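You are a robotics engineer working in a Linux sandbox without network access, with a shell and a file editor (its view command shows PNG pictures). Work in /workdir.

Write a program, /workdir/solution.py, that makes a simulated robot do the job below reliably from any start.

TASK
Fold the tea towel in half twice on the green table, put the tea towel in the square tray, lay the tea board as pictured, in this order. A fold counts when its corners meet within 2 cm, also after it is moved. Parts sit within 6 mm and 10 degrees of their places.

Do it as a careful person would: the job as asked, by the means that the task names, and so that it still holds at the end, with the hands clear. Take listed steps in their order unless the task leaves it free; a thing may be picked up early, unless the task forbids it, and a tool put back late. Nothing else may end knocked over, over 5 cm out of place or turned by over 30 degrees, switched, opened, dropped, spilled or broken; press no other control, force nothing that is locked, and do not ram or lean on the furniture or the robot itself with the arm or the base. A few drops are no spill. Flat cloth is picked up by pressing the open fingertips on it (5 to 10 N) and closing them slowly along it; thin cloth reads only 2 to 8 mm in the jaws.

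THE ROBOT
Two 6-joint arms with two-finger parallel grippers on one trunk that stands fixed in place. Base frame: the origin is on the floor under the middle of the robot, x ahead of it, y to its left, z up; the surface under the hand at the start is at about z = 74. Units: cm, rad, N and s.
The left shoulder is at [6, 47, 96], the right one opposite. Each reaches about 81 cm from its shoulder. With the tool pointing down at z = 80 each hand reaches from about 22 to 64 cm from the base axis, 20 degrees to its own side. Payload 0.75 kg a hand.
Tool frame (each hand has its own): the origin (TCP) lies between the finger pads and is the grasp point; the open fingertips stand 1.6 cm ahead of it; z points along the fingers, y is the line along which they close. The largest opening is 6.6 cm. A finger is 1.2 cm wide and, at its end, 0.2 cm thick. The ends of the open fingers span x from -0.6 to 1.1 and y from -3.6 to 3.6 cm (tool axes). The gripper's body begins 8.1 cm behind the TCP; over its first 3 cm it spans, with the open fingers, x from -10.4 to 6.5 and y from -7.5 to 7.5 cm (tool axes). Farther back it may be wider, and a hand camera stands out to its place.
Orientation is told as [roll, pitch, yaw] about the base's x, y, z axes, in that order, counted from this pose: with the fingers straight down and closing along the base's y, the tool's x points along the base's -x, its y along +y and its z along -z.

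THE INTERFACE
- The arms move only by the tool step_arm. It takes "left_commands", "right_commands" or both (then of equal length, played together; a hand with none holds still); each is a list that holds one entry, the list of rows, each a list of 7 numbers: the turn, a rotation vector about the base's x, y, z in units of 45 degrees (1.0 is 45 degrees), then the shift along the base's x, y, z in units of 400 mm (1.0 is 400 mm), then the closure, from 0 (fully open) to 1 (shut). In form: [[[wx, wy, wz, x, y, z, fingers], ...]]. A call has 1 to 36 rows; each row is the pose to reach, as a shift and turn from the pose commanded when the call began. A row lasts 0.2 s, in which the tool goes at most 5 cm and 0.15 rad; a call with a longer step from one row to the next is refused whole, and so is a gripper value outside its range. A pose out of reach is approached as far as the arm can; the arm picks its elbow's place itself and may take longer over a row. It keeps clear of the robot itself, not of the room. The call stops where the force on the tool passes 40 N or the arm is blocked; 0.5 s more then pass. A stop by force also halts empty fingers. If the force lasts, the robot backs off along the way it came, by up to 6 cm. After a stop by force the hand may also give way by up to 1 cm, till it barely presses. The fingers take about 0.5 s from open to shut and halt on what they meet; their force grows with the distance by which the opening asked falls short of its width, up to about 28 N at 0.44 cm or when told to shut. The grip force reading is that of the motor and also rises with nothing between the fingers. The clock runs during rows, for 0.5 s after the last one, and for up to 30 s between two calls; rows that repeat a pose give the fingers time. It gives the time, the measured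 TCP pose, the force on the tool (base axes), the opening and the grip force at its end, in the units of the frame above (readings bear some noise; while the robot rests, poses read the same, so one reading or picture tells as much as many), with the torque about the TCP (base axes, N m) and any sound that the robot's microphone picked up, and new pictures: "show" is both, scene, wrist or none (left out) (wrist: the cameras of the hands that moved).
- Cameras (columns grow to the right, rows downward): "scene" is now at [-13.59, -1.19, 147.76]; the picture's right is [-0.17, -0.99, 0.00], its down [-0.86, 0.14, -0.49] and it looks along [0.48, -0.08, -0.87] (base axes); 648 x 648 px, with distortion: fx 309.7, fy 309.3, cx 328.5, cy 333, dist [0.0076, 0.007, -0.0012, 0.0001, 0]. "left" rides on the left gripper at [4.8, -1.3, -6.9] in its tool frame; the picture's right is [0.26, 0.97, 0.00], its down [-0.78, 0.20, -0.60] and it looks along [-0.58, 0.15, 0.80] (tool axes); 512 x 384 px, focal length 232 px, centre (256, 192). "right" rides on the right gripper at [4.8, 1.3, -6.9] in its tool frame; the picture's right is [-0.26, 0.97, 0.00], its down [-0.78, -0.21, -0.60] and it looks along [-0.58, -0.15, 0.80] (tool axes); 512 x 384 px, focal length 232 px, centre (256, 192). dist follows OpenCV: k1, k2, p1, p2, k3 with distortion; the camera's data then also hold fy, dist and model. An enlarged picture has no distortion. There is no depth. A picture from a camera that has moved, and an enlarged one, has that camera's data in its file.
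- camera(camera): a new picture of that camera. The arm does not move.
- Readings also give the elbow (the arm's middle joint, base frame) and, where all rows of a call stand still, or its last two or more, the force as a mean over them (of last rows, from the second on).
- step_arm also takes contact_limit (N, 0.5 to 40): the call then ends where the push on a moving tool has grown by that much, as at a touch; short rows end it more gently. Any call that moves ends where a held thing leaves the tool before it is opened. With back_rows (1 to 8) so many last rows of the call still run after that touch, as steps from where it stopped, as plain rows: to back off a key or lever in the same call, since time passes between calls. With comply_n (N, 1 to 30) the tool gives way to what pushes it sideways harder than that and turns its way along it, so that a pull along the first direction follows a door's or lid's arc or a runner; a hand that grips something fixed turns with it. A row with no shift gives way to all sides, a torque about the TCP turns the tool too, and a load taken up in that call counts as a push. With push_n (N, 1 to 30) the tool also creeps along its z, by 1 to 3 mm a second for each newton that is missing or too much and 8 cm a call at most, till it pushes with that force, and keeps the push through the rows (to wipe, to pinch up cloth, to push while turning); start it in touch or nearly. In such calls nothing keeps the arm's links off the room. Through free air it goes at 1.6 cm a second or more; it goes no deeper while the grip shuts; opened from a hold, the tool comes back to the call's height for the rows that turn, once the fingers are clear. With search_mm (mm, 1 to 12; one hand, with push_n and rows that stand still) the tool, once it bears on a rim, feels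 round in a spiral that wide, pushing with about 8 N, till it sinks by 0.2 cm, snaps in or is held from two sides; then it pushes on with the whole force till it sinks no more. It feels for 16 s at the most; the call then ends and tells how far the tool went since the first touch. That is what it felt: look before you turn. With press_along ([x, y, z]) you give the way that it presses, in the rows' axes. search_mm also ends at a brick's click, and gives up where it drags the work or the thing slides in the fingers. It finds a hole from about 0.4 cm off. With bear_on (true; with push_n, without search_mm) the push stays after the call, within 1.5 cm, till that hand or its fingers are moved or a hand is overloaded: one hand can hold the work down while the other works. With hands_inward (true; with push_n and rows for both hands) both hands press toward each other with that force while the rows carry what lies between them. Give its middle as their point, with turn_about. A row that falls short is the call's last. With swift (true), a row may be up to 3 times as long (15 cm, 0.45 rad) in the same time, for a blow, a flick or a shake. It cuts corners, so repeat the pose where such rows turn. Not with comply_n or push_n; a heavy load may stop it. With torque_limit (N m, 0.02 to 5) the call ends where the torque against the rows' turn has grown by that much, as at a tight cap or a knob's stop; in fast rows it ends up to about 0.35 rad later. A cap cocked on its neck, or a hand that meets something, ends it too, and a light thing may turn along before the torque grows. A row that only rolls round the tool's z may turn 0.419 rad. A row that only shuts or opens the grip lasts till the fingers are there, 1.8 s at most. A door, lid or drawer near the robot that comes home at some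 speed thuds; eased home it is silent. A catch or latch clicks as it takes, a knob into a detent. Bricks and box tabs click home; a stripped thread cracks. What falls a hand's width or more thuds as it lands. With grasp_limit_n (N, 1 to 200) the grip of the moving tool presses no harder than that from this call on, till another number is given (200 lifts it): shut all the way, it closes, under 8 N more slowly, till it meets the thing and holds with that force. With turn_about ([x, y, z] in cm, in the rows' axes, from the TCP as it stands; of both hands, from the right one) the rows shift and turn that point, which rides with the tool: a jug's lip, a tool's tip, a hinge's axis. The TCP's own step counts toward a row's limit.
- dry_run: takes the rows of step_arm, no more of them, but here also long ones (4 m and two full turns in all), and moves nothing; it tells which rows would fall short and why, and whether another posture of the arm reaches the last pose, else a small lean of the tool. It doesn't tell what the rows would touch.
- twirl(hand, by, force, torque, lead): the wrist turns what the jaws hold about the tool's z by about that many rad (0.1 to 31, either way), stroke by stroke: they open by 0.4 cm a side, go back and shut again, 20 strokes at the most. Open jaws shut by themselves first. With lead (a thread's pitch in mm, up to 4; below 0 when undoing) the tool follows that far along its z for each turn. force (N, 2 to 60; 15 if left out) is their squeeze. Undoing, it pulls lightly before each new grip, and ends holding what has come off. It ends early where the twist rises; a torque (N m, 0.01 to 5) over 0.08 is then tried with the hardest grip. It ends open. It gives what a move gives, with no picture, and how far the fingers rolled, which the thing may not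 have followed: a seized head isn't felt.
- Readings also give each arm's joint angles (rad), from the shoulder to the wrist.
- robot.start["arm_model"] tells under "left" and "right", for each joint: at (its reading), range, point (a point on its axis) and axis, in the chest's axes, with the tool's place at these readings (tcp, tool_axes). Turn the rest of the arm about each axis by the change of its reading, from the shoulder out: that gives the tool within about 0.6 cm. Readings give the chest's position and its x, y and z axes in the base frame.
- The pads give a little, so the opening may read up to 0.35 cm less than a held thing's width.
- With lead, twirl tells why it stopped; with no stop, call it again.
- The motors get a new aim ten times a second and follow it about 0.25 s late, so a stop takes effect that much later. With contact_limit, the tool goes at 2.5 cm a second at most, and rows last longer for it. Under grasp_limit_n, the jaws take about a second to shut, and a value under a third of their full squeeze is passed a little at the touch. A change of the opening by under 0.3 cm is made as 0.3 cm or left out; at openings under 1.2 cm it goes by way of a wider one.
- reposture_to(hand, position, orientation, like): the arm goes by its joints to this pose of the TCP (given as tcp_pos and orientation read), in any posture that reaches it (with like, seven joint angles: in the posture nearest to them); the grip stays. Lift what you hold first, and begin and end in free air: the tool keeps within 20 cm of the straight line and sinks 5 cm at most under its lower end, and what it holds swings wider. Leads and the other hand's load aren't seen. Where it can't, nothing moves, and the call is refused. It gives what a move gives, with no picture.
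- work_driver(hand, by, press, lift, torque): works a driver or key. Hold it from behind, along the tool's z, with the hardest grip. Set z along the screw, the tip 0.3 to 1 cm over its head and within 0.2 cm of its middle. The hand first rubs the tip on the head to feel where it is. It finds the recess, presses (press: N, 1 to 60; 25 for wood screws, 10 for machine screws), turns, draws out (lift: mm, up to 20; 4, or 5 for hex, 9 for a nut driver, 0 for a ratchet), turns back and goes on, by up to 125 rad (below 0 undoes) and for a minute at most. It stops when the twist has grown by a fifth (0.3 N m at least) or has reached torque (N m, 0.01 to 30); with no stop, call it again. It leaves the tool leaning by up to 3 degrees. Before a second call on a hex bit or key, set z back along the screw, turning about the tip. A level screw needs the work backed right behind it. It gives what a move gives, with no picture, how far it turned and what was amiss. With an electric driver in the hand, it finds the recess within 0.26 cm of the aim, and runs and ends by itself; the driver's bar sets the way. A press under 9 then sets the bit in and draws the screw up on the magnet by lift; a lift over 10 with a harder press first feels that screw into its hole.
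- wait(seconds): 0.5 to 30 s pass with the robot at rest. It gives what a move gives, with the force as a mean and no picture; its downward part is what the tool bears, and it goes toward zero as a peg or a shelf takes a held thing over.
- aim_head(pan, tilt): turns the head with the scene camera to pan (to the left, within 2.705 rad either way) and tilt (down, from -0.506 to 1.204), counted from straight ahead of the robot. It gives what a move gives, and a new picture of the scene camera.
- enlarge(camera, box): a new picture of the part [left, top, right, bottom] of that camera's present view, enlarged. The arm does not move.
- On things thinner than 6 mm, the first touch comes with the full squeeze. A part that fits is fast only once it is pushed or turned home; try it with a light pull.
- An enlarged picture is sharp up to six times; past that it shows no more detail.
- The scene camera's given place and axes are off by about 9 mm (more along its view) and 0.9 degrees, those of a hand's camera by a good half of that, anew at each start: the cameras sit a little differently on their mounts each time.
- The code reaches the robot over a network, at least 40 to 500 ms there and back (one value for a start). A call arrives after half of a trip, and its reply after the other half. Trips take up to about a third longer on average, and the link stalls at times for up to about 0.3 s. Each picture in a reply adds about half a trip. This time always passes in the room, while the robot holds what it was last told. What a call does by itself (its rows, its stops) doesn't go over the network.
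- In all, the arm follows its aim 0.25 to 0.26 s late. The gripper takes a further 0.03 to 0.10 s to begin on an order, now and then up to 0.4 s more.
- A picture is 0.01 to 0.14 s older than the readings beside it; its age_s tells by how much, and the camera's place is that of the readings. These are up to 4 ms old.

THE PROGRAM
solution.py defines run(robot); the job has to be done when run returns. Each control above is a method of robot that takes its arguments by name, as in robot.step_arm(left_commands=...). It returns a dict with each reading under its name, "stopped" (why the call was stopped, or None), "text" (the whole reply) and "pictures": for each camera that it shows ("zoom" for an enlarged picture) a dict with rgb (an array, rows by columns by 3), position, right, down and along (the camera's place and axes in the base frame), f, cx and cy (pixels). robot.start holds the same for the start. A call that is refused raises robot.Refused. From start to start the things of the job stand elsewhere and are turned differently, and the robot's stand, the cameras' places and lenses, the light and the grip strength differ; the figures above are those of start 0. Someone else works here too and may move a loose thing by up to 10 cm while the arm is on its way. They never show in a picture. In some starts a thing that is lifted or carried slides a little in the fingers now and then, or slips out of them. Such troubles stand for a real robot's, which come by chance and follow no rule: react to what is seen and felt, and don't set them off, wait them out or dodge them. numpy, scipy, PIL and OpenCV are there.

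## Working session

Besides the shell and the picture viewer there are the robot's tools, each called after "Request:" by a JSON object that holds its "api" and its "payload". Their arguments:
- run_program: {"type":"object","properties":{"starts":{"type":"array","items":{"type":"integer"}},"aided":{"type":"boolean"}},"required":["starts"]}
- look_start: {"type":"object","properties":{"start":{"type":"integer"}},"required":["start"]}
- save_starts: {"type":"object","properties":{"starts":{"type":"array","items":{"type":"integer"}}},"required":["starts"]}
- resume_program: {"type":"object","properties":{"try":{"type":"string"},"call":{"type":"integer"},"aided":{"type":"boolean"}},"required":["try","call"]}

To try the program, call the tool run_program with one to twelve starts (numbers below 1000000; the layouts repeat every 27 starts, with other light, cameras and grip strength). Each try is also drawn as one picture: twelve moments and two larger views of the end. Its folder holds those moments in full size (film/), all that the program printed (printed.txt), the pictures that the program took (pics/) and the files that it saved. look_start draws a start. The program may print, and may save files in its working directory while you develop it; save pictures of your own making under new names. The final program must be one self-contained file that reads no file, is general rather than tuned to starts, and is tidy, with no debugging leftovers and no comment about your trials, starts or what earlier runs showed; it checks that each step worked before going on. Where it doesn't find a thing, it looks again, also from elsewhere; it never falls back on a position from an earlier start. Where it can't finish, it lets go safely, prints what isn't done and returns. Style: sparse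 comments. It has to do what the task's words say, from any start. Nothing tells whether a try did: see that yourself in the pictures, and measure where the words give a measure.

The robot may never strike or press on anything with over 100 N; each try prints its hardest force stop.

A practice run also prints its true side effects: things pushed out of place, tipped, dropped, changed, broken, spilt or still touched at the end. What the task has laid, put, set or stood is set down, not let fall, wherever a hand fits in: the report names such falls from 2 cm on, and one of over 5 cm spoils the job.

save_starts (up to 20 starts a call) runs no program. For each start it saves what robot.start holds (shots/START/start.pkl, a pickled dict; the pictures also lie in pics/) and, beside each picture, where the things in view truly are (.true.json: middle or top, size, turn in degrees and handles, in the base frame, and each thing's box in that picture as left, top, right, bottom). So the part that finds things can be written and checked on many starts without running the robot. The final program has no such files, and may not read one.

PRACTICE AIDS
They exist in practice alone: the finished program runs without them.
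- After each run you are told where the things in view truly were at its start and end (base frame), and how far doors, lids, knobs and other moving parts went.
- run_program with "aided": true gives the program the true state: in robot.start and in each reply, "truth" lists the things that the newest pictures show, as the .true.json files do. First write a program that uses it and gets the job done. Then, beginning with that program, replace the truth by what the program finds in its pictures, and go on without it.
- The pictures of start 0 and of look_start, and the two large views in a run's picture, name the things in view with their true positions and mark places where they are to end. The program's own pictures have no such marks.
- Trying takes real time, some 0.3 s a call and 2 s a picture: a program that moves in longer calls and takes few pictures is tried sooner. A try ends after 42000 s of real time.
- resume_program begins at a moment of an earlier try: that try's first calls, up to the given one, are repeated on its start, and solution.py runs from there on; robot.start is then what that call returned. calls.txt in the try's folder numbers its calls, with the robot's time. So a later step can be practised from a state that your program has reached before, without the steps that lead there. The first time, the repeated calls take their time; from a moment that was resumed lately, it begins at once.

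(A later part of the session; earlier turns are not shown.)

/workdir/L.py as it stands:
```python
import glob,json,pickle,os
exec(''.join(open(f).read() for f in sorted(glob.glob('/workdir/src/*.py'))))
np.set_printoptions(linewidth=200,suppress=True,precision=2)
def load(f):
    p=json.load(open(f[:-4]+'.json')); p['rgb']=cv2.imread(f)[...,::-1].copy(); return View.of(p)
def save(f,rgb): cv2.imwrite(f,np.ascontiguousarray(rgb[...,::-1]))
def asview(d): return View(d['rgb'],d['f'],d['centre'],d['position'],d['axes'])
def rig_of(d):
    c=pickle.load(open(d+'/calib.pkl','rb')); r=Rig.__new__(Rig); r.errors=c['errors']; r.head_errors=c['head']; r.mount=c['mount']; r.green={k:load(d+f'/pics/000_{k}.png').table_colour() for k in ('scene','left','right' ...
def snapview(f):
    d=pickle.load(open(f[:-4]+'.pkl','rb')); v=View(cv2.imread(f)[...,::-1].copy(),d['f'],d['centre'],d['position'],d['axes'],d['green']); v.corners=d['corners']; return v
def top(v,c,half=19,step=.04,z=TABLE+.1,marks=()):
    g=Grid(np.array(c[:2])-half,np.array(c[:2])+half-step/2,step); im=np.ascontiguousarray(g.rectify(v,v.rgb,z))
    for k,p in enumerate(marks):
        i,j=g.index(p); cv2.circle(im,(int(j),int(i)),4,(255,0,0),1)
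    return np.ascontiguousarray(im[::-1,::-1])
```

```bash
cd /workdir; for s in 95 57 39; do echo == $s; grep -n -A40 ">>> fold2" runs/072_start$s/log.txt | cut -c1-230 | head -40; done; cat exp/e14.py
```

```text
== 95
108:>>> fold2 D 2.9 T(0.3,0.4,z0.8) A(-0.0,1.0,z0.5) B(1.2,-0.1,z0.6) U(-1.4,-1.4,z0.2) top 2.7
109-   drawing 1.33498850125158 Grip(xy=array([43.  ,  9.09]), yaw=np.float64(-1.5293482539062218), pitch=np.float64(0.20943951023931956), tilt=-0.28, floor=74.0) [0.16 0.99]
110-#252 t=402.9 pinch True [('left', array([43.  ,  9.09]), -88, 12, 'tip-aim', array([-0.41,  0.41,  0.43]), 0.71)]
111-#247-257 t=415.4 rt=2675 to_tray  -> True
112-#262 t=416.3 rt=2688 SNAP [[52.0, 28.5, 0.9], [50.3, 26.0, 1.2], [50.6, 25.7, 0.7], [51.9, 29.6, 1.3]] top 78.4
113-STATE st263 call 263 t 419.2
114-   area 0.30 ears []
115->>> tray 4.2 T(-2.2,0.3,z1.3) A(-1.2,0.6,z0.9) B(1.6,-0.6,z1.2) U(1.8,-0.3,z0.7) top 4.4
116-#265 t=421.8 rt=2697 SNAP w [[52.0, 28.5, 74.9], [50.3, 26.0, 75.2], [50.6, 25.7, 74.7], [51.9, 29.6, 75.3]] open 0.26 top 78.4 jaws [6.6, 6.56]
== 57
102:>>> fold2 C 1.0 T(-0.1,0.1,z0.8) A(0.3,0.3,z0.6) B(0.2,-0.1,z0.4) U(-0.4,-0.4,z0.3) top 1.8
103-   drawing 3.1037370537466025 Grip(xy=array([41.  , -2.92]), yaw=np.float64(-1.5671094656948499), pitch=np.float64(0.5235987755982988), tilt=-0.28, floor=74.0) [0.39 0.92]
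104-#251 t=380.4 pinch False [('left', array([41.  , -2.92]), -90, 30, 'tip-aim', array([-0.48,  0.67,  2.66]), 5.4)]
105-#259 t=387.3 rt=2508 SNAP [[28.5, 3.6, 0.7], [28.5, 4.0, 0.4], [29.1, 4.3, 0.3], [28.9, 3.8, 0.8]] top 75.6
106-STATE st260 call 260 t 390.1
107-   area 0.26 ears []
108-   drawing 3.9049295242922244 Grip(xy=array([41.7 , -3.02]), yaw=np.float64(-1.5707896947859068), pitch=np.float64(0.6283185307179586), tilt=-0.28, floor=74.0) [0.39 0.92]
109-#265 t=400.2 pinch True [('left', array([41.7 , -3.02]), -90, 36, 'tip-aim', array([ 0.02, -0.04,  0.41]), 0.33)]
110-#245-270 t=414.4 rt=2732 to_tray  -> True
111-#275 t=415.4 rt=2745 SNAP [[60.9, 25.9, 1.4], [60.3, 26.3, 1.0], [60.1, 26.6, 0.9], [63.1, 26.9, 1.4]] top 77.3
112-STATE st276 call 276 t 418.4
113-   area 0.28 ears []
114->>> tray 3.1 T(-1.2,1.7,z1.4) A(0.6,0.0,z1.4) B(0.4,-0.7,z1.0) U(0.2,-1.0,z0.9) top 3.3
115-#278 t=421.4 rt=2755 SNAP w [[60.9, 25.9, 75.4], [60.3, 26.3, 75.0], [60.1, 26.6, 74.9], [63.1, 26.9, 75.4]] open 0.26 top 77.3 jaws [6.59, 6.4]
== 39
88:>>> fold2 B 1.9 T(0.1,-0.5,z0.7) A(0.1,-0.4,z0.6) B(0.7,1.1,z0.2) U(-0.8,-0.1,z0.3) top 2.1
89-   drawing 1.4654636964598273 Grip(xy=array([43.82,  5.54]), yaw=np.float64(-1.520372748806016), pitch=np.float64(0.3839724354387525), tilt=-0.28, floor=74.0) [0.21 0.98]
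90-#188 t=322.0 pinch False [('left', array([43.82,  5.54]), -87, 22, 'tip-aim', array([-0.52,  0.45,  2.41]), 5.41)]
91-#196 t=329.4 rt=2115 SNAP [[30.6, 12.1, 0.6], [30.0, 10.6, 0.2], [31.5, 11.8, 0.3], [31.6, 12.4, 0.6]] top 76.0
92-STATE st197 call 197 t 333.1
93-   area 0.27 ears []
94-   drawing 1.40747012559288 Grip(xy=array([43.37,  5.7 ]), yaw=np.float64(-1.4675438426335854), pitch=np.float64(0.20943951023931956), tilt=-0.28, floor=74.0) [0.21 0.98]
95-   [call 202 stopped] stopped in row 4 (left hand): the held thing left the tool; the commanded pose is now the 
96-#203 t=347.0 pinch True [('left', array([43.37,  5.7 ]), -84, 12, 'tip-aim', array([-0.06, -0.24,  0.29]), 0.33)]
97-#182-208 t=360.1 rt=2455 to_tray  -> True
98-#213 t=361.2 rt=2468 SNAP [[54.4, 24.2, 1.2], [55.8, 23.0, 0.8], [55.2, 24.4, 0.6], [54.5, 25.8, 1.1]] top 77.2
99-STATE st214 call 214 t 365.1
100-   area 0.27 ears []
101->>> tray 3.1 T(-1.3,-0.8,z1.1) A(0.3,-0.5,z1.2) B(1.1,1.1,z0.8) U(-0.1,0.2,z0.6) top 3.2
102-#216 t=368.0 rt=2480 SNAP w [[54.4, 24.2, 75.2], [55.8, 23.0, 74.8], [55.2, 24.4, 74.6], [54.5, 25.8, 75.1]] open 0.26 top 77.2 jaws [6.57, 6.6]
import os
def rel(rig,out=-AHEAD,order=None):
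    c=towel_truth(rig); d=c[:,:2]-c[:,:2].mean(0)
    return ' '.join(f'{n}({d[k]@out:.1f},{d[k]@left_of(out):.1f},z{c[k,2]-TABLE:.1f})' for n,k in zip('TABU',order))+' top %.1f'%(rig.robot.truth['tea towel']['top_z']-TABLE)
def layers(c0,far):
    d=c0[:,:2]-c0[:,:2].mean(0); s=1 if far=='right' else -1
    return [int(np.argmax(d@(s*np.array(w)))) for w in ([1,1],[-1,1],[-1,-1],[1,-1])]
def strip_rel(rig,o):
    c=towel_truth(rig); return f'near T-A {np.round(c[o[0]]-c[o[1]],1)} far U-B {np.round(c[o[3]]-c[o[2]],1)} top %.1f'%(rig.robot.truth['tea towel']['top_z']-TABLE)
def wrist_snap(F,xy,floor,tag):
    rig=F.rig; p=holding('left',xy,floor-TABLE+10,bearing('left',xy))
    rig.move({'left':[(p[0]+5*UP,p[1],JAW),(*p,None)]}); snap(rig,xy,tag,7,floor,'left'); rig.park()
def say2(*a): print(*a); log('>>>',*a)
class Enough(Exception): pass
def instrument(robot,rig,scene,F,limit):
    prep=F.prepare; S=dict(k=0)
    def prepare(area=False):
        cl=prep(area); S['k']+=1; save_state(rig,scene,f"st{robot.n+1:03d}",place=F.place,fin=F.fin)
        try: log('   area %.2f'%(cl.area/TOWEL**2),'ears',cl.ears)
        except Exception as e: log('   ',e)
        return cl
    F.prepare=prepare
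    def hook(name,f):
        g=getattr(F,name); setattr(F,name,lambda *a,**k:f(g,*a,**k))
    def drawing(g,m,o,hasty=False):
        r=g(m,o,hasty)
        if not hasty: S['on']=r[4]; log('   drawing',r[0],r[1],r[4])
        return r
    hook('plan_drawing',drawing)
    def halving(g,c,far): r=g(c,far); S['far']=far; log('   halving',far,r[0],r[2]); return r
    hook('plan_halving',halving)
    def slide(g,gr,s): log('   slide',[(h,x.xy,round(x.pitch,2),np.atleast_2d(s[h])[-1]) for h,x in gr.items()]); return g(gr,s)
    hook('slide',slide)
    def passes(g,*a):
        if robot.t>limit: raise Enough()
        return g(*a)
    hook('plan_spreading',passes)
    def shot(tag,wrist=False):
        m=np.mean([F.tips(h) for h in HANDS],0); snap(rig,m[:2],tag,17,max(TABLE,m[2]-6)); log('      tips',[(h,F.tips(h)-[0,0,TABLE]) for h in HANDS])
        if 'o' in S: log('      ',strip_rel(rig,S['o']) if S['phase']==1 else rel(rig,-AHEAD,S['o']))
        if wrist:
            c=towel_truth(rig)[S['o']]; log(f'      abs TU {(c[0,0]+c[3,0])/2:.2f} {c[3,0]-c[0,0]:.1f} AB {(c[1,0]+c[2,0])/2:.2f} {c[2,0]-c[1,0]:.1f}')
            p=F.tips('left'); snap(rig,p[:2],tag+'L',7,p[2]+1.5,'left')
    def phase(n):
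        def f(g,*a,**k):
            S['phase']=n
            if n==1: S['c0']=towel_truth(rig); S.pop('o',None)
            try: return g(*a,**k)
            finally: S['phase']=0
        return f
    S['phase']=0; hook('fold_once',phase(1)); hook('fold_again',phase(2))
    def after(tag,cond=lambda *a,**k:True):
        def f(g,*a,**k):
            r=g(*a,**k)
            if S['phase']==1 and 'far' in S: S['o']=layers(S['c0'],S['far'])
            if S['phase'] and cond(*a,**k): shot(tag,S['phase']==2)
            return r
        return f
    hook('gather',after('gath')); hook('take_ridge',after('took',lambda *a:V['gentle'])); hook('lift',after('hang',lambda s:len(s)>3)); hook('follow',after('land',lambda s,**k:k.get('speed')==1.8))
    def pressed(g,grips,push):
        r=g(grips,push)
        if S['phase']==2: log('      press',[(h,x.xy,round(x.pitch,2),F.tips(h)-at(x.xy,TABLE)) for h,x in grips.items()])
        return r
    hook('press',pressed)
    return S
def cycle(robot,rig,scene,F,S,cl=None):
    if cl is None: k=S['k']; cl=F.spread(); say2('flat after',S['k']-k-1,'t',robot.t,mism(rig))
    if F.square_up(cl): cl=F.prepare(); log('squared',mism(rig))
    c0=towel_truth(rig)
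    if not F.fold_once(cl): return say2('fold1 failed')
    o=S['o']=layers(c0,S['far']); log('LAYERS',o); cl=F.prepare(); say2('fold1',S['far'],strip_rel(rig,o))
    if mism(rig)[1]>4.5: return
    second(robot,rig,scene,F,S,cl)
def second(robot,rig,scene,F,S,cl):
    o=S['o']
    if not F.fold_again(cl): return say2('fold2 failed')
    cl=F.prepare(); say2('fold2',V['name'],mism(rig)[-1],rel(rig,-AHEAD,o))
    if mism(rig)[-1]>3: return
    if not F.to_tray(cl): return say2('tray failed')
    out=-S['on']; F.prepare(); say2('tray',mism(rig)[-1],rel(rig,out,o))
    c=towel_truth(rig); wrist_snap(F,(c[:,:2].mean(0)+scene.tray[:2])/2,TRAY_FLOOR,'w')
def start_number(): return int(os.getcwd().split('start')[-1].split('/')[0].split('_')[0]) if 'start' in os.getcwd() else 0
```

```bash
cd /workdir; cat exp/dev.py exp/t3.py; cat wl.py pick.py
```

```text
import pickle, time, sys
np.set_printoptions(linewidth=200,suppress=True,precision=2)
_log=open('log.txt','w'); _t0=time.time()
def log(*a): print(*a,file=_log,flush=True)
class Spy:
    def __init__(s,robot): s._r=robot; s.start=robot.start; s.Refused=robot.Refused; s.n=0; s.truth={}; s.t=0; s._note(robot.start)
    def _note(s,r):
        s.t=r.get('time_s',s.t)
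        if r.get('truth'):
            s.things=r['truth']; s.truth.update({t['name']:t for t in r['truth']})
    def __getattr__(s,k):
        f=getattr(s._r,k)
        def g(**kw):
            r=f(**kw); s.n+=1; s._note(r)
            if r.get('stopped'): log('   [call',s.n,'stopped]',r['stopped'][:90])
            return r
        return g
def say(rig,h,tag=''):
    l=rig.reading; p,R=rig.pose(h)
    log(f'#{rig.robot.n} t={rig.robot.t} rt={time.time()-_t0:.0f}',tag,h,p,lean_and_yaw(h,p,R),'F',l[h+'_ft_force'],'open',l[h+'_opening'],l[h+'_grip_force'])
_adj=adjust
def adjust(rig,s,b):
    b,m=_adj(rig,s,b); log('adjust',b,[c[0][0] for c in s],m); return b,m
def dump_cal(rig,board,**kw):
    pickle.dump(dict(errors=rig.errors,head=rig.head_errors,board=board,mount=rig.mount,lens=rig.lens['scene'].__dict__,**kw),open('calib.pkl','wb'))
import functools, traceback
def trace(cls,*names):
    for name in names:
        def wrapit(f,name=name):
            @functools.wraps(f)
            def g(self,*a,**k):
                def sh(x):
                    if isinstance(x,Thing): return f'{x.kind.name}{x.foot}y{x.yaw:.2f}p{x.proof:.2f}'
                    if isinstance(x,Kind): return x.name
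                    if isinstance(x,Cloth): return ''
                    if isinstance(x,Plan): return f'<{x.hand} c{x.cost:.1f} l{np.degrees(x.lean):.0f} {np.degrees(x.taking):.0f}>{np.degrees(x.setting):.0f}>'
                    if isinstance(x,np.ndarray): return str(x) if x.size<9 else '.'
                    if isinstance(x,(tuple,list)): return '('+','.join(map(sh,x))+')'
                    if callable(x): return 'f'
                    if isinstance(x,float): return f'{x:.2f}'
                    return str(x)[:60]
                rb=self.rig.robot; pre=' '.join(map(sh,a)); n0=rb.n
                r=f(self,*a,**k)
                log(f'#{n0}-{rb.n} t={rb.t} rt={time.time()-_t0:.0f} {name} {pre} -> {sh(r)}')
                return r
            return g
        setattr(cls,name,wrapit(getattr(cls,name)))
def begin(robot):
    robot=Spy(robot); rig=Rig(robot); rig.park(); rig.aim_head(-0.08,0.87); pano=rig.raw_panorama(); board=calibrate(rig,pano)
    scene=Scene(rig,board,rig.calibrated('scene',pano)); dump_cal(rig,board,pano=pano.__dict__)
    log('scene',board,scene.tray,[(t.kind.name,t.foot[:2],round(t.proof,2)) for t in scene.loose])
    b=robot.truth.get('bamboo tea board'); robot.gauge=np.array(b['centre'][:2])-board[:2] if b else np.zeros(2); log('gauge',robot.gauge)
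    return robot,rig,scene
KN={'cup stand':'cup stand','cup':'celadon cup','pot':'small clay pot','infuser':'steel infuser','lid':'clay lid'}
def true_of(rig,scene,kind,foot):
    T=[t for t in getattr(rig.robot,'things',[]) if t['name']==KN[kind.name]]
    if not T: return None
    t=min(T,key=lambda t:norm(np.array(t['centre'][:2])-foot[:2]))
    return np.r_[np.array(t['centre'][:2])-rig.robot.gauge,t['foot_top_z'][0]],t.get('tilt')
def watch_porter():
    trace(Porter,'approach','take','carry','lay','set_aside','search')
    for name in ('observe','in_hand'):
        def w(f,name=name):
            def g(self,hand,a,*b):
                r=f(self,hand,a,*b); kind=a if b else a.kind; exp=b[0] if b else a.foot; got=r if b else (r.foot if r else None)
                t=true_of(self.rig,self.scene,kind,exp)
                log(f'   #{self.rig.robot.n} {name} {kind.name} exp',exp,'seen-exp',None if got is None else got-exp,'true-exp',t and t[0]-exp,'tilt',t and t[1],'' if b or not r else f'proof {r.proof:.2f} yaw {r.yaw:.2f}','open',self.rig.opening(hand))
                return r
            return g
        setattr(Porter,name,w(getattr(Porter,name)))
    def wg(f):
        def g(self,hand,position=None,axes=None,opening=None,**k):
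            r=f(self,hand,position,axes,opening,**k)
            if position is not None: log('      go',position,'err',self.position(hand)-position)
            return r
        return g
    Rig.go=wg(Rig.go)
def final_report(rig,scene):
    rig.park(); rig.look('scene',at(scene.board,TABLE),22); T=rig.robot.things
    b=[t for t in T if 'tea board' in t['name']][0]; B=np.array([*b['centre'][:2],np.radians(b['yaw'])])
    for t in T:
        if t['name'] in KN.values():
            p=(np.array(t['centre'][:2])-B[:2])@rz(B[2])[:2,:2]; R=np.vstack([POT_RING,STAND_RINGS]); d=(p-R)[np.argmin(norm(p-R))]
            log('FINAL',t['name'],d,'off %.2f'%norm(d),t['foot_top_z'],'tilt',t['tilt'],'yaw',t['yaw']-b['yaw'] if 'pot' in t['name'] else '')
def save_state(rig,scene,name='state',**kw):
    d=dict(rig={k:v for k,v in rig.__dict__.items() if k not in('robot','reading','lens')},lens={k:dict(rgb=v.rgb,f=v.f,centre=v.centre,position=v.position,axes=v.axes) for k,v in rig.lens.items()},
      scene={k:v for k,v in scene.__dict__.items() if k not in('rig','view','loose','laid')},loose=[(KINDS.index(t.kind),t.foot,t.yaw,t.proof) for t in scene.loose],laid=[(KINDS.index(t.kind),t.foot,t.yaw,t.proof) for t in scene.laid],gauge=rig.robot.gauge,n=rig.robot.n,**kw)
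    rig.reading=rig.robot.wait(seconds=0.5); d['n']=rig.robot.n
    pickle.dump(d,open(name+'.pkl','wb')); log('STATE',name,'call',rig.robot.n,'t',rig.robot.t)
def load_state(robot,path):
    d=pickle.load(open(path,'rb')); robot=Spy(robot); robot.n=d['n']; robot.gauge=d['gauge']
    rig=Rig.__new__(Rig); rig.__dict__.update(d['rig']); rig.robot=robot; rig.reading=robot.start; rig.lens={k:View(**v) for k,v in d['lens'].items()}
    scene=Scene.__new__(Scene); scene.__dict__.update(d['scene']); scene.rig=rig
    scene.loose,scene.laid=[[Thing(KINDS[k],f,y,p) for k,f,y,p in d[n]] for n in('loose','laid')]
    return robot,rig,scene
def towel_truth(rig):
    t=rig.robot.truth['tea towel']; return np.array(t['own_corners'])-at(rig.robot.gauge,0.)
def snap(rig,c,tag='',margin=21,z=TABLE,cam='scene'):
    v=rig.look(cam,at(c,z),margin); t=rig.robot.truth.get('tea towel',{})
    cv2.imwrite(f's{rig.robot.n:03d}_{tag}.png',v.rgb[...,::-1]); pickle.dump(dict(f=v.f,centre=v.centre,position=v.position,axes=v.axes,green=v.green,corners=towel_truth(rig)),open(f's{rig.robot.n:03d}_{tag}.pkl','wb'))
    log(f'#{rig.robot.n} t={rig.robot.t} rt={time.time()-_t0:.0f} SNAP {tag}',np.round(towel_truth(rig),1).tolist(),'open',t.get('lies_open'),'top',t.get('top_z'),'jaws',[rig.opening(h) for h in HANDS]); return v
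def fingers(rig,h):
    p,a=rig.pose(h); o=rig.opening(h)/2
    return np.round([p+a@(PAD+[0,s*o,0])-[0,0,TABLE] for s in (1,-1)],2).tolist()
def watch_folder(detail=False):
    trace(Folder,'fetch','unpinch','spread_by_one','stretch','trail','put_down','fold_once','fold_again','to_tray','lies_flat')
    def wrapm(name,after,before=None):
        f=getattr(Folder,name)
        def g(self,*a,**k):
            if before: before(self,*a)
            r=f(self,*a,**k); after(self,r,*a); return r
        setattr(Folder,name,g)
    def after_pinch(self,r,grips,*a):
        log(f'#{self.rig.robot.n} t={self.rig.robot.t} pinch',r,[(h,g.xy,round(np.degrees(g.yaw)),round(np.degrees(g.pitch)),'tip-aim',self.tips(h)-at(g.xy,TABLE),self.rig.opening(h)) for h,g in grips.items()])
    wrapm('pinch',after_pinch)
    def after_plan(self,r,cloth,*a): log('   plan',round(float(next(cloth.pairs())[0]),1),r and r[1:])
    wrapm('plan_spreading',after_plan)
    if detail:
        def mid(self): 
            hs=[h for h in HANDS if self.tips(h)[2]<TABLE+25] or HANDS; return np.mean([self.tips(h) for h in hs],0)
        def sn(self,tag): m=mid(self); snap(self.rig,m[:2],tag,13,max(TABLE,m[2]-6))
        def after_follow(self,r,steps):
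            log('      follow',r,[(h,self.tips(h)-[0,0,TABLE],'err',self.rig.position(h)-p[0]) for h,p in steps[-1].items()])
            if len(steps)>1: sn(self,'f')
        wrapm('follow',after_follow)
        wrapm('press',lambda self,r,grips,*a:log('      pressed',[(h,self.tips(h)-at(g.xy,TABLE)) for h,g in grips.items()]))
    def look(self,points,margin=3.0,floor=TABLE):
        rig=self.rig; view=rig.look("scene",at(points,floor),margin); t=rig.robot.truth.get('tea towel',{})
        n=f's{rig.robot.n:03d}'; cv2.imwrite(n+'.png',view.rgb[...,::-1]); tr=towel_truth(rig) if t else None
        pickle.dump(dict(f=view.f,centre=view.centre,position=view.position,axes=view.axes,green=view.green,corners=tr,floor=floor,ground=np.packbits(self.scene.ground),middle=(np.min(points,0)+np.max(points,0))/2,others=np.packbits(grown(self.scene.pixels_of_things(view),3))),open(n+'.pkl','wb'))
        log(f'#{rig.robot.n} t={rig.robot.t} rt={time.time()-_t0:.0f} SNAP',None if tr is None else np.round(tr-[0,0,TABLE],1).tolist(),'top',t.get('top_z'))
        return Cloth(view,(np.min(points,0)+np.max(points,0))/2,floor,grown(self.scene.pixels_of_things(view),3),self.scene.ground)
    Folder.look=look
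def flaws(cl,w,l):
    try: log('   flaws',cl.flaws(w,l),'corners',cl.corners.tolist() and np.round(cl.corners,1).tolist())
    except Trouble as e: log('   flaws',e)
def mism(rig):
    c=towel_truth(rig); return np.round(np.sort(cdist(c,c)[np.triu_indices(4,1)]),1).tolist()
def resume(robot,path,detail=True):
    d=pickle.load(open(path,'rb')); robot,rig,scene=load_state(robot,path); watch_folder(detail)
    F=Folder.__new__(Folder); F.rig,F.scene,F.porter=rig,scene,Porter(rig,scene); F.place=d['place']; F.home=F.place-2.3*AHEAD; F.zone=within(at(F.place,0.),FOLDING_SIZE,MAP.xy); F.map_room()
    return robot,rig,scene,F
import cv2,glob,numpy as np,sys
run=sys.argv[1]; tags=sys.argv[2].split(','); rows=[]
for s in sys.argv[3:]:
    fs=sorted(f for t in tags for f in glob.glob(f'runs/{run}_start{s}/s*_{t}.png')); r=[]
    for f in fs[:9]:
        im=cv2.imread(f); h,w=im.shape[:2]
        c=im[int(h*.08):int(h*.8),int(w*.3):int(w*.75)].astype(np.float32); c=np.clip((c/np.percentile(c,98))**.55*255,0,255).astype(np.uint8)
        c=cv2.resize(c,(200,240)); cv2.putText(c,f'{s} {f.split("/")[-1][1:-4]}',(3,14),0,.45,(0,255,255),1); r.append(c)
    rows.append(np.hstack(r+[r[0]*0]*(9-len(r))))
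cv2.imwrite('pics/a.png',np.vstack(rows))
# pick.py RUN TAG half size cols [starts]: top views of the snap before each '>>> TAG' line
from L import *
import sys,re
def picks(run,tag,starts=None):
    for d in sorted(glob.glob(f'runs/{run}_start*'),key=lambda d:int(d.split('start')[1])):
        if starts and d.split('start')[1] not in starts: continue
        last=None
        for l in open(d+'/log.txt'):
            m=re.match(r'#(\d+) .* SNAP (\[|None)',l)
            if m: last=f'{d}/s{int(m.group(1)):03d}.png'
            if l.startswith('>>> '+tag) and 'failed' not in l: yield last,l[4:].strip()
if __name__=='__main__':
    run,tag,half,size,cols=sys.argv[1],sys.argv[2],float(sys.argv[3]),int(sys.argv[4]),int(sys.argv[5]); ims=[]
    for f,l in picks(run,tag,sys.argv[6:]):
        v=snapview(f); d=pickle.load(open(f[:-4]+'.pkl','rb')); c=d['middle']
        im=cv2.resize(top(v,c,half,2*half/size,TABLE+(0.7 if tag=='tray' else .2),v.corners),(size,size))
        if tag=='fold1': im=np.ascontiguousarray(im[:,size//5:-size//5])
        cv2.putText(im,f.split('start')[1][:-4],(3,14),0,.5,(255,255,0),1); ims.append(im)
    ims+=[ims[0]*0]*(-len(ims)%cols)
    save('pics/a.png',np.vstack([np.hstack(ims[i:i+cols]) for i in range(0,len(ims),cols)]))
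```

```bash
cd /workdir; sed -n 243,256p runs/072_start57/calls.txt | cut -c1-420; sed -n 1,330p src/a_core.py
```

```text
243 365.8 s enlarge
244 367.1 s enlarge
245 368.4 s wait
246 372.6 s step_arm
247 373.6 s step_arm
248 374.6 s step_arm
249 376.1 s step_arm
250 378.7 s step_arm
251 380.4 s step_arm
252 381.8 s step_arm
253 382.8 s step_arm
254 386.3 s step_arm
255 387.3 s step_arm
256 387.3 s enlarge
"""Fold the tea towel twice, put it in the tray, then lay the tea board. Units: cm, rad, N."""
from dataclasses import dataclass, replace
from functools import cache, cached_property
from itertools import islice, permutations, product

import cv2
import numpy as np
from scipy import ndimage
from scipy.optimize import least_squares
from scipy.sparse import coo_matrix
from scipy.sparse.csgraph import dijkstra
from scipy.spatial.distance import cdist
from scipy.spatial.transform import Rotation

TABLE = 74.0
HANDS = ("left", "right")
SHOULDER = {"left": np.array([6.0, 47.0, 96.0]), "right": np.array([6.0, -47.0, 96.0])}
UPPER_ARM, FOREARM, HAND_LENGTH = 30.585, 30.0, 20.0
TIP = 1.6
JAW = 6.6
UP = np.array([0.0, 0.0, 1.0])
FINGERS_DOWN = np.diag([-1.0, 1.0, -1.0])
FLANGE = np.array([[0.0, 0.0, 1.0], [0.0, 1.0, 0.0], [-1.0, 0.0, 0.0]])
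WORK_AREA = (16.0, -70.0), (90.0, 56.0)
PARK = {"left": np.array([30.0, 45.0, 104.0]), "right": np.array([26.0, -52.0, 104.0])}


class Trouble(Exception):
    """A step did not work out."""


# ---------------------------------------------------------------- geometry

def norm(v):
    return np.linalg.norm(v, axis=-1)


def unit(v):
    return v / np.maximum(norm(v), 1e-9)[..., None]


def wrap(angle):
    return (angle + np.pi) % (2 * np.pi) - np.pi


def heading(angle):
    return np.stack([np.cos(angle), np.sin(angle)], -1)


def angle_of(v):
    return np.arctan2(v[..., 1], v[..., 0])


def at(xy, z):
    xy = np.asarray(xy, float)[..., :2]
    return np.concatenate([xy, np.broadcast_to(z, xy.shape[:-1])[..., None]], -1)


def turn(vector):
    return cv2.Rodrigues(np.array(vector, float))[0]


def turn_vector(matrix):
    return Rotation.from_matrix(matrix).as_rotvec()


def rx(a):
    return turn([a, 0, 0])


def ry(a):
    return turn([0, a, 0])


def rz(a):
    return turn([0, 0, a])


def tool(yaw, lean=0.0, toward=0.0):
    """Tool axes: turned by yaw about the vertical, then the fingers leant toward a heading."""
    return turn([lean * np.sin(toward), -lean * np.cos(toward), 0]) @ rz(yaw) @ FINGERS_DOWN


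def bearing(hand, point):
    return angle_of(np.asarray(point)[:2] - SHOULDER[hand][:2])


def lean_and_yaw(hand, position, axes):
    """Split tool axes into a lean vector and a yaw on the branch that the wrist can roll to."""
    side = np.cross(-UP, axes[:, 2])
    lean = unit(side) * np.arctan2(norm(side), -axes[2, 2])
    yaw = angle_of((turn(-lean) @ axes @ FINGERS_DOWN)[:, 0])
    waist = bearing(hand, position - HAND_LENGTH * axes[:, 2])
    return np.append(lean[:2], waist + wrap(yaw - waist))


def forward(hand, q):
    waist = rz(q[0])
    forearm = waist @ ry(q[1] + q[2] - np.pi / 2)
    wrist = SHOULDER[hand] + UPPER_ARM * (waist @ ry(q[1]))[:, 2] + FOREARM * forearm[:, 0]
    axes = forearm @ rx(q[3]) @ ry(q[4]) @ rx(q[5]) @ FLANGE
    return wrist + HAND_LENGTH * axes[:, 2], axes


def inverse(hand, position, axes):
    wrist = position - HAND_LENGTH * axes[:, 2] - SHOULDER[hand]
    waist = angle_of(wrist)
    cosine = (wrist @ wrist - UPPER_ARM ** 2 - FOREARM ** 2) / (2 * UPPER_ARM * FOREARM)
    elbow = np.arccos(np.clip(cosine, -1, 1))
    shoulder = (np.arctan2(norm(wrist[:2]), wrist[2])
                - np.arctan2(FOREARM * np.sin(elbow), UPPER_ARM + FOREARM * np.cos(elbow)))
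    m = (rz(waist) @ ry(shoulder + elbow - np.pi / 2)).T @ axes @ FLANGE.T
    return np.array([waist, shoulder, elbow, np.arctan2(m[1, 0], -m[2, 0]),
                     np.arccos(np.clip(m[0, 0], -1, 1)), np.arctan2(m[0, 1], m[0, 2])])


# An arm's errors: six encoder offsets, turn and shift of its camera, shift and tilt of its base, the shoulder's sag.
ARM_SPREAD = np.r_[0.012, 0.008, 0.008, 0.04, 0.03, 0.05, [0.007] * 3, [0.4] * 3, 0.45, 0.25, 0.12, 0.003, 0.003, 0.001]
ARM_USUAL = np.r_[np.zeros(17), 0.0015]


def joint_errors(q, errors):
    moment = np.sin(q[1]) + 0.7 * np.sin(q[1] + q[2]) + 0.2 * np.sin(q[1] + q[2] + q[4])
    return errors[:6] + [0, errors[17] * moment, 0, 0, 0, 0]


def true_pose(hand, position, axes, errors):
    q = inverse(hand, position, axes)
    position, axes = forward(hand, q + joint_errors(q, errors))
    tilt = turn([errors[15], errors[16], 0])
    return SHOULDER[hand] + errors[12:15] + tilt @ (position - SHOULDER[hand]), tilt @ axes


def nominal_pose(hand, position, axes, errors):
    tilt = turn([errors[15], errors[16], 0]).T
    q = inverse(hand, SHOULDER[hand] + tilt @ (position - SHOULDER[hand] - errors[12:15]), tilt @ axes)
    return forward(hand, q - joint_errors(q, errors))


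def friction(q):
    """How far each joint trails its aim while it slides."""
    return np.array([0.0027, 0.0128 + 0.0116 * abs(np.sin(q[1])), 0.008, 0.0015, 0.004, 0.0026])


def sag(q):
    return np.array([0.0, 0.03 * np.sin(q[1]), 0.0, 0.0, 0.0, 0.0])


def within_limits(aims):
    """Split the steps of all hands where one is too long for a row."""
    split = {hand: rows[:1] for hand, rows in aims.items()}
    for k in range(len(next(iter(aims.values()))) - 1):
        steps = {hand: (rows[k + 1][0] - rows[k][0], turn_vector(rows[k + 1][1] @ rows[k][1].T))
                 for hand, rows in aims.items()}
        count = 1 + int(max(max(norm(shift) / 4.9, norm(spin) / 0.147) for shift, spin in steps.values()))
        for hand, (shift, spin) in steps.items():
            position, axes, _ = aims[hand][k]
            split[hand] += [(position + part * shift, turn(part * spin) @ axes, aims[hand][k + 1][2])
                            for part in np.arange(1, count + 1) / count]
    return split


def strain(hand, position, axes):
    """How near a pose is to the arm's limits: 0 is easy, above 1 is out of reach."""
    q = inverse(hand, position, axes)
    stretch = norm(position - HAND_LENGTH * axes[:, 2] - SHOULDER[hand])
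    return max(0.0, (stretch - 55) / 4.3, (21 - stretch) / 4, (q[1] - 1.25) / 0.14, (abs(q[3]) - 1.0) / 0.6,
               (q[4] - 1.8) / 0.27, (0.45 - q[4]) / 0.25, (abs(q[5]) - 2.2) / 0.6)


def lean_to_reach(hand, point, stretch=58.0):
    """The least outward lean that brings the TCP to a point."""
    toward = bearing(hand, point)
    for lean in np.arange(0, 1.3, 0.02):
        if norm(point - HAND_LENGTH * tool(0, lean, toward)[:, 2] - SHOULDER[hand]) < stretch:
            break
    return lean


def reaching(hand, point, yaw):
    return tool(yaw, lean_to_reach(hand, point), bearing(hand, point))


# ---------------------------------------------------------------- pictures

class View:
    """A picture with its pinhole camera; axes holds right, down and along as columns."""

    def __init__(self, rgb, f, centre, position, axes, green=None):
        self.rgb, self.f, self.centre = rgb, f, np.asarray(centre, float)
        self.position, self.axes, self.green = position, axes, green

    @classmethod
    def of(cls, picture):
        u, _, v = np.linalg.svd(np.stack([picture[k] for k in ("right", "down", "along")], 1))
        return cls(picture["rgb"], picture["f"], [picture["cx"] - 0.5, picture["cy"] - 0.5],
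                   np.array(picture["position"], float), u @ v)

    def placed(self, position, axes, green=None):
        return View(self.rgb, self.f, self.centre, position, axes, green)

    def table_colour(self):
        colours = Grid(*WORK_AREA, 0.5).rectify(self, self.rgb, TABLE).reshape(-1, 3).astype(np.float32)
        red, green, blue = colours.T
        return np.median(colours[(2 * green > 1.06 * (red + blue)) & (green > 0.95 * red) & (green > 40)], 0) + 2

    @cached_property
    def levels(self):
        """Log colours, with the green table at zero."""
        return np.log((cv2.GaussianBlur(self.rgb.astype(np.float32), (0, 0), 1.0) + 2) / self.green)

    @cached_property
    def tones(self):
        light = self.levels[..., 1]
        red, blue = self.levels[..., 0] - light, self.levels[..., 2] - light
        grey = (red > 0.06) & (red < 0.3) & (blue > -0.08) & (blue < 0.3)
        clay = (red > 0.4) & (red + blue > 0.33)
        cloth = (red + blue > 0.12) & (red < 0.26) & (blue > 0.0)
        masks = {"green": np.hypot(red, blue) < 0.085, "clay": clay, "dark clay": clay & (light < -1.45),
                 "wood": (blue < -0.25) & (np.abs(red + blue) < 0.2), "white": grey & (light > -0.45),
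                 "steel": grey | ((light < -1.2) & (red < 0.4) & (blue > -0.1)), "cloth": cloth,
                 "blue": cloth & (blue > 0.125), "navy": cloth & (blue > 0.33), "lit": light > -0.4,
                 "seen": self.rgb.max(-1) > 0}
        return {name: mask.astype(np.float32) for name, mask in masks.items()}

    def project(self, points):
        local = (points - self.position) @ self.axes
        return self.centre + self.f * local[..., :2] / np.maximum(local[..., 2:], 0.1)

    def ray(self, pixels):
        return at((np.asarray(pixels) - self.centre) / self.f, 1.0) @ self.axes.T

    def on_plane(self, pixels, z):
        rays = self.ray(pixels)
        return self.position + rays * ((z - self.position[2]) / np.minimum(rays[..., 2:], -1e-3))

    def pixels_per_cm(self, points):
        return self.f / np.maximum((points - self.position) @ self.axes[:, 2], 0.1)

    def inside(self, pixels, margin=1):
        return np.all((pixels >= margin) & (pixels < np.array(self.rgb.shape[1::-1]) - 1 - margin), -1)


def sample(image, pixels):
    pixels = np.asarray(pixels, np.float32)
    return cv2.remap(image, pixels[..., 0], pixels[..., 1], cv2.INTER_LINEAR)


def disc(radius):
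    size = 2 * int(round(radius)) + 1
    return cv2.getStructuringElement(cv2.MORPH_ELLIPSE, (size, size))


def grown(mask, radius):
    return cv2.dilate(np.uint8(mask), disc(radius)) > 0


def shrunk(mask, radius):
    return cv2.erode(np.uint8(mask), disc(radius)) > 0


class Grid:
    """A patch of a level plane as an array: rows along x, columns along y."""

    def __init__(self, low, high, step):
        self.low, self.step = np.asarray(low, float), step
        axes = [np.arange(a, b, step) for a, b in zip(low, high)]
        self.xy = np.stack(np.meshgrid(*axes, indexing="ij"), -1)
        self.shape = self.xy.shape[:2]

    def rectify(self, view, image, z):
        return sample(image, view.project(at(self.xy, z)))

    def read(self, image, xy):
        index = (np.asarray(xy)[..., :2] - self.low) / self.step
        flat = ndimage.map_coordinates(image, index.reshape(-1, 2).T, order=1)
        return flat.reshape(index.shape[:-1])

    def index(self, xy):
        index = np.round((np.asarray(xy)[..., :2] - self.low) / self.step).astype(int)
        return tuple(np.moveaxis(np.clip(index, 0, np.array(self.shape) - 1), -1, 0))

    def distance_to(self, mask):
        return cv2.distanceTransform(np.uint8(~mask), cv2.DIST_L2, cv2.DIST_MASK_PRECISE).clip(0, 1e3) * self.step

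    def outline(self, mask):
        return self.low + self.step * cv2.convexHull(np.argwhere(mask).astype(np.int32))[:, 0]

    def peak(self, image):
        return self.xy[np.unravel_index(np.argmax(image), self.shape)]

    def ring_mean(self, image, inner, outer):
        n = int(outer / self.step) + 1
        radius = np.hypot(*np.mgrid[-n:n + 1, -n:n + 1]) * self.step
        kernel = ((radius >= inner) & (radius <= outer)).astype(np.float32)
        return cv2.filter2D(image.astype(np.float32), -1, kernel / kernel.sum(), borderType=cv2.BORDER_CONSTANT)


# ---------------------------------------------------------------- the robot

class Rig:
    """The robot in true coordinates: readings and commands pass through the calibration."""

    def __init__(self, robot):
        self.robot, self.reading = robot, robot.start
        self.errors = {hand: ARM_USUAL for hand in HANDS}
        self.head_errors = np.zeros(6)
        self.closure = {hand: 0.0 for hand in HANDS}
        self.aim = {hand: self.joints(hand) - sag(self.joints(hand)) for hand in HANDS}
        self.lens = {name: View.of(picture) for name, picture in robot.start["pictures"].items()}
        self.green = {name: view.table_colour() for name, view in self.lens.items()}
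        self.mount = {}
        for hand in HANDS:
            position, axes = self.read_pose(hand)
            self.mount[hand] = (axes.T @ (self.lens[hand].position - position), axes.T @ self.lens[hand].axes)

    def read_pose(self, hand):
        axes = Rotation.from_euler("xyz", self.reading[hand + "_orientation"]).as_matrix() @ FINGERS_DOWN
        return np.array(self.reading[hand + "_tcp_pos"]), axes

    def pose(self, hand):
        return true_pose(hand, *self.read_pose(hand), self.errors[hand])

    def position(self, hand):
        return self.pose(hand)[0]

    def axes(self, hand):
        return self.pose(hand)[1]

    def opening(self, hand):
```

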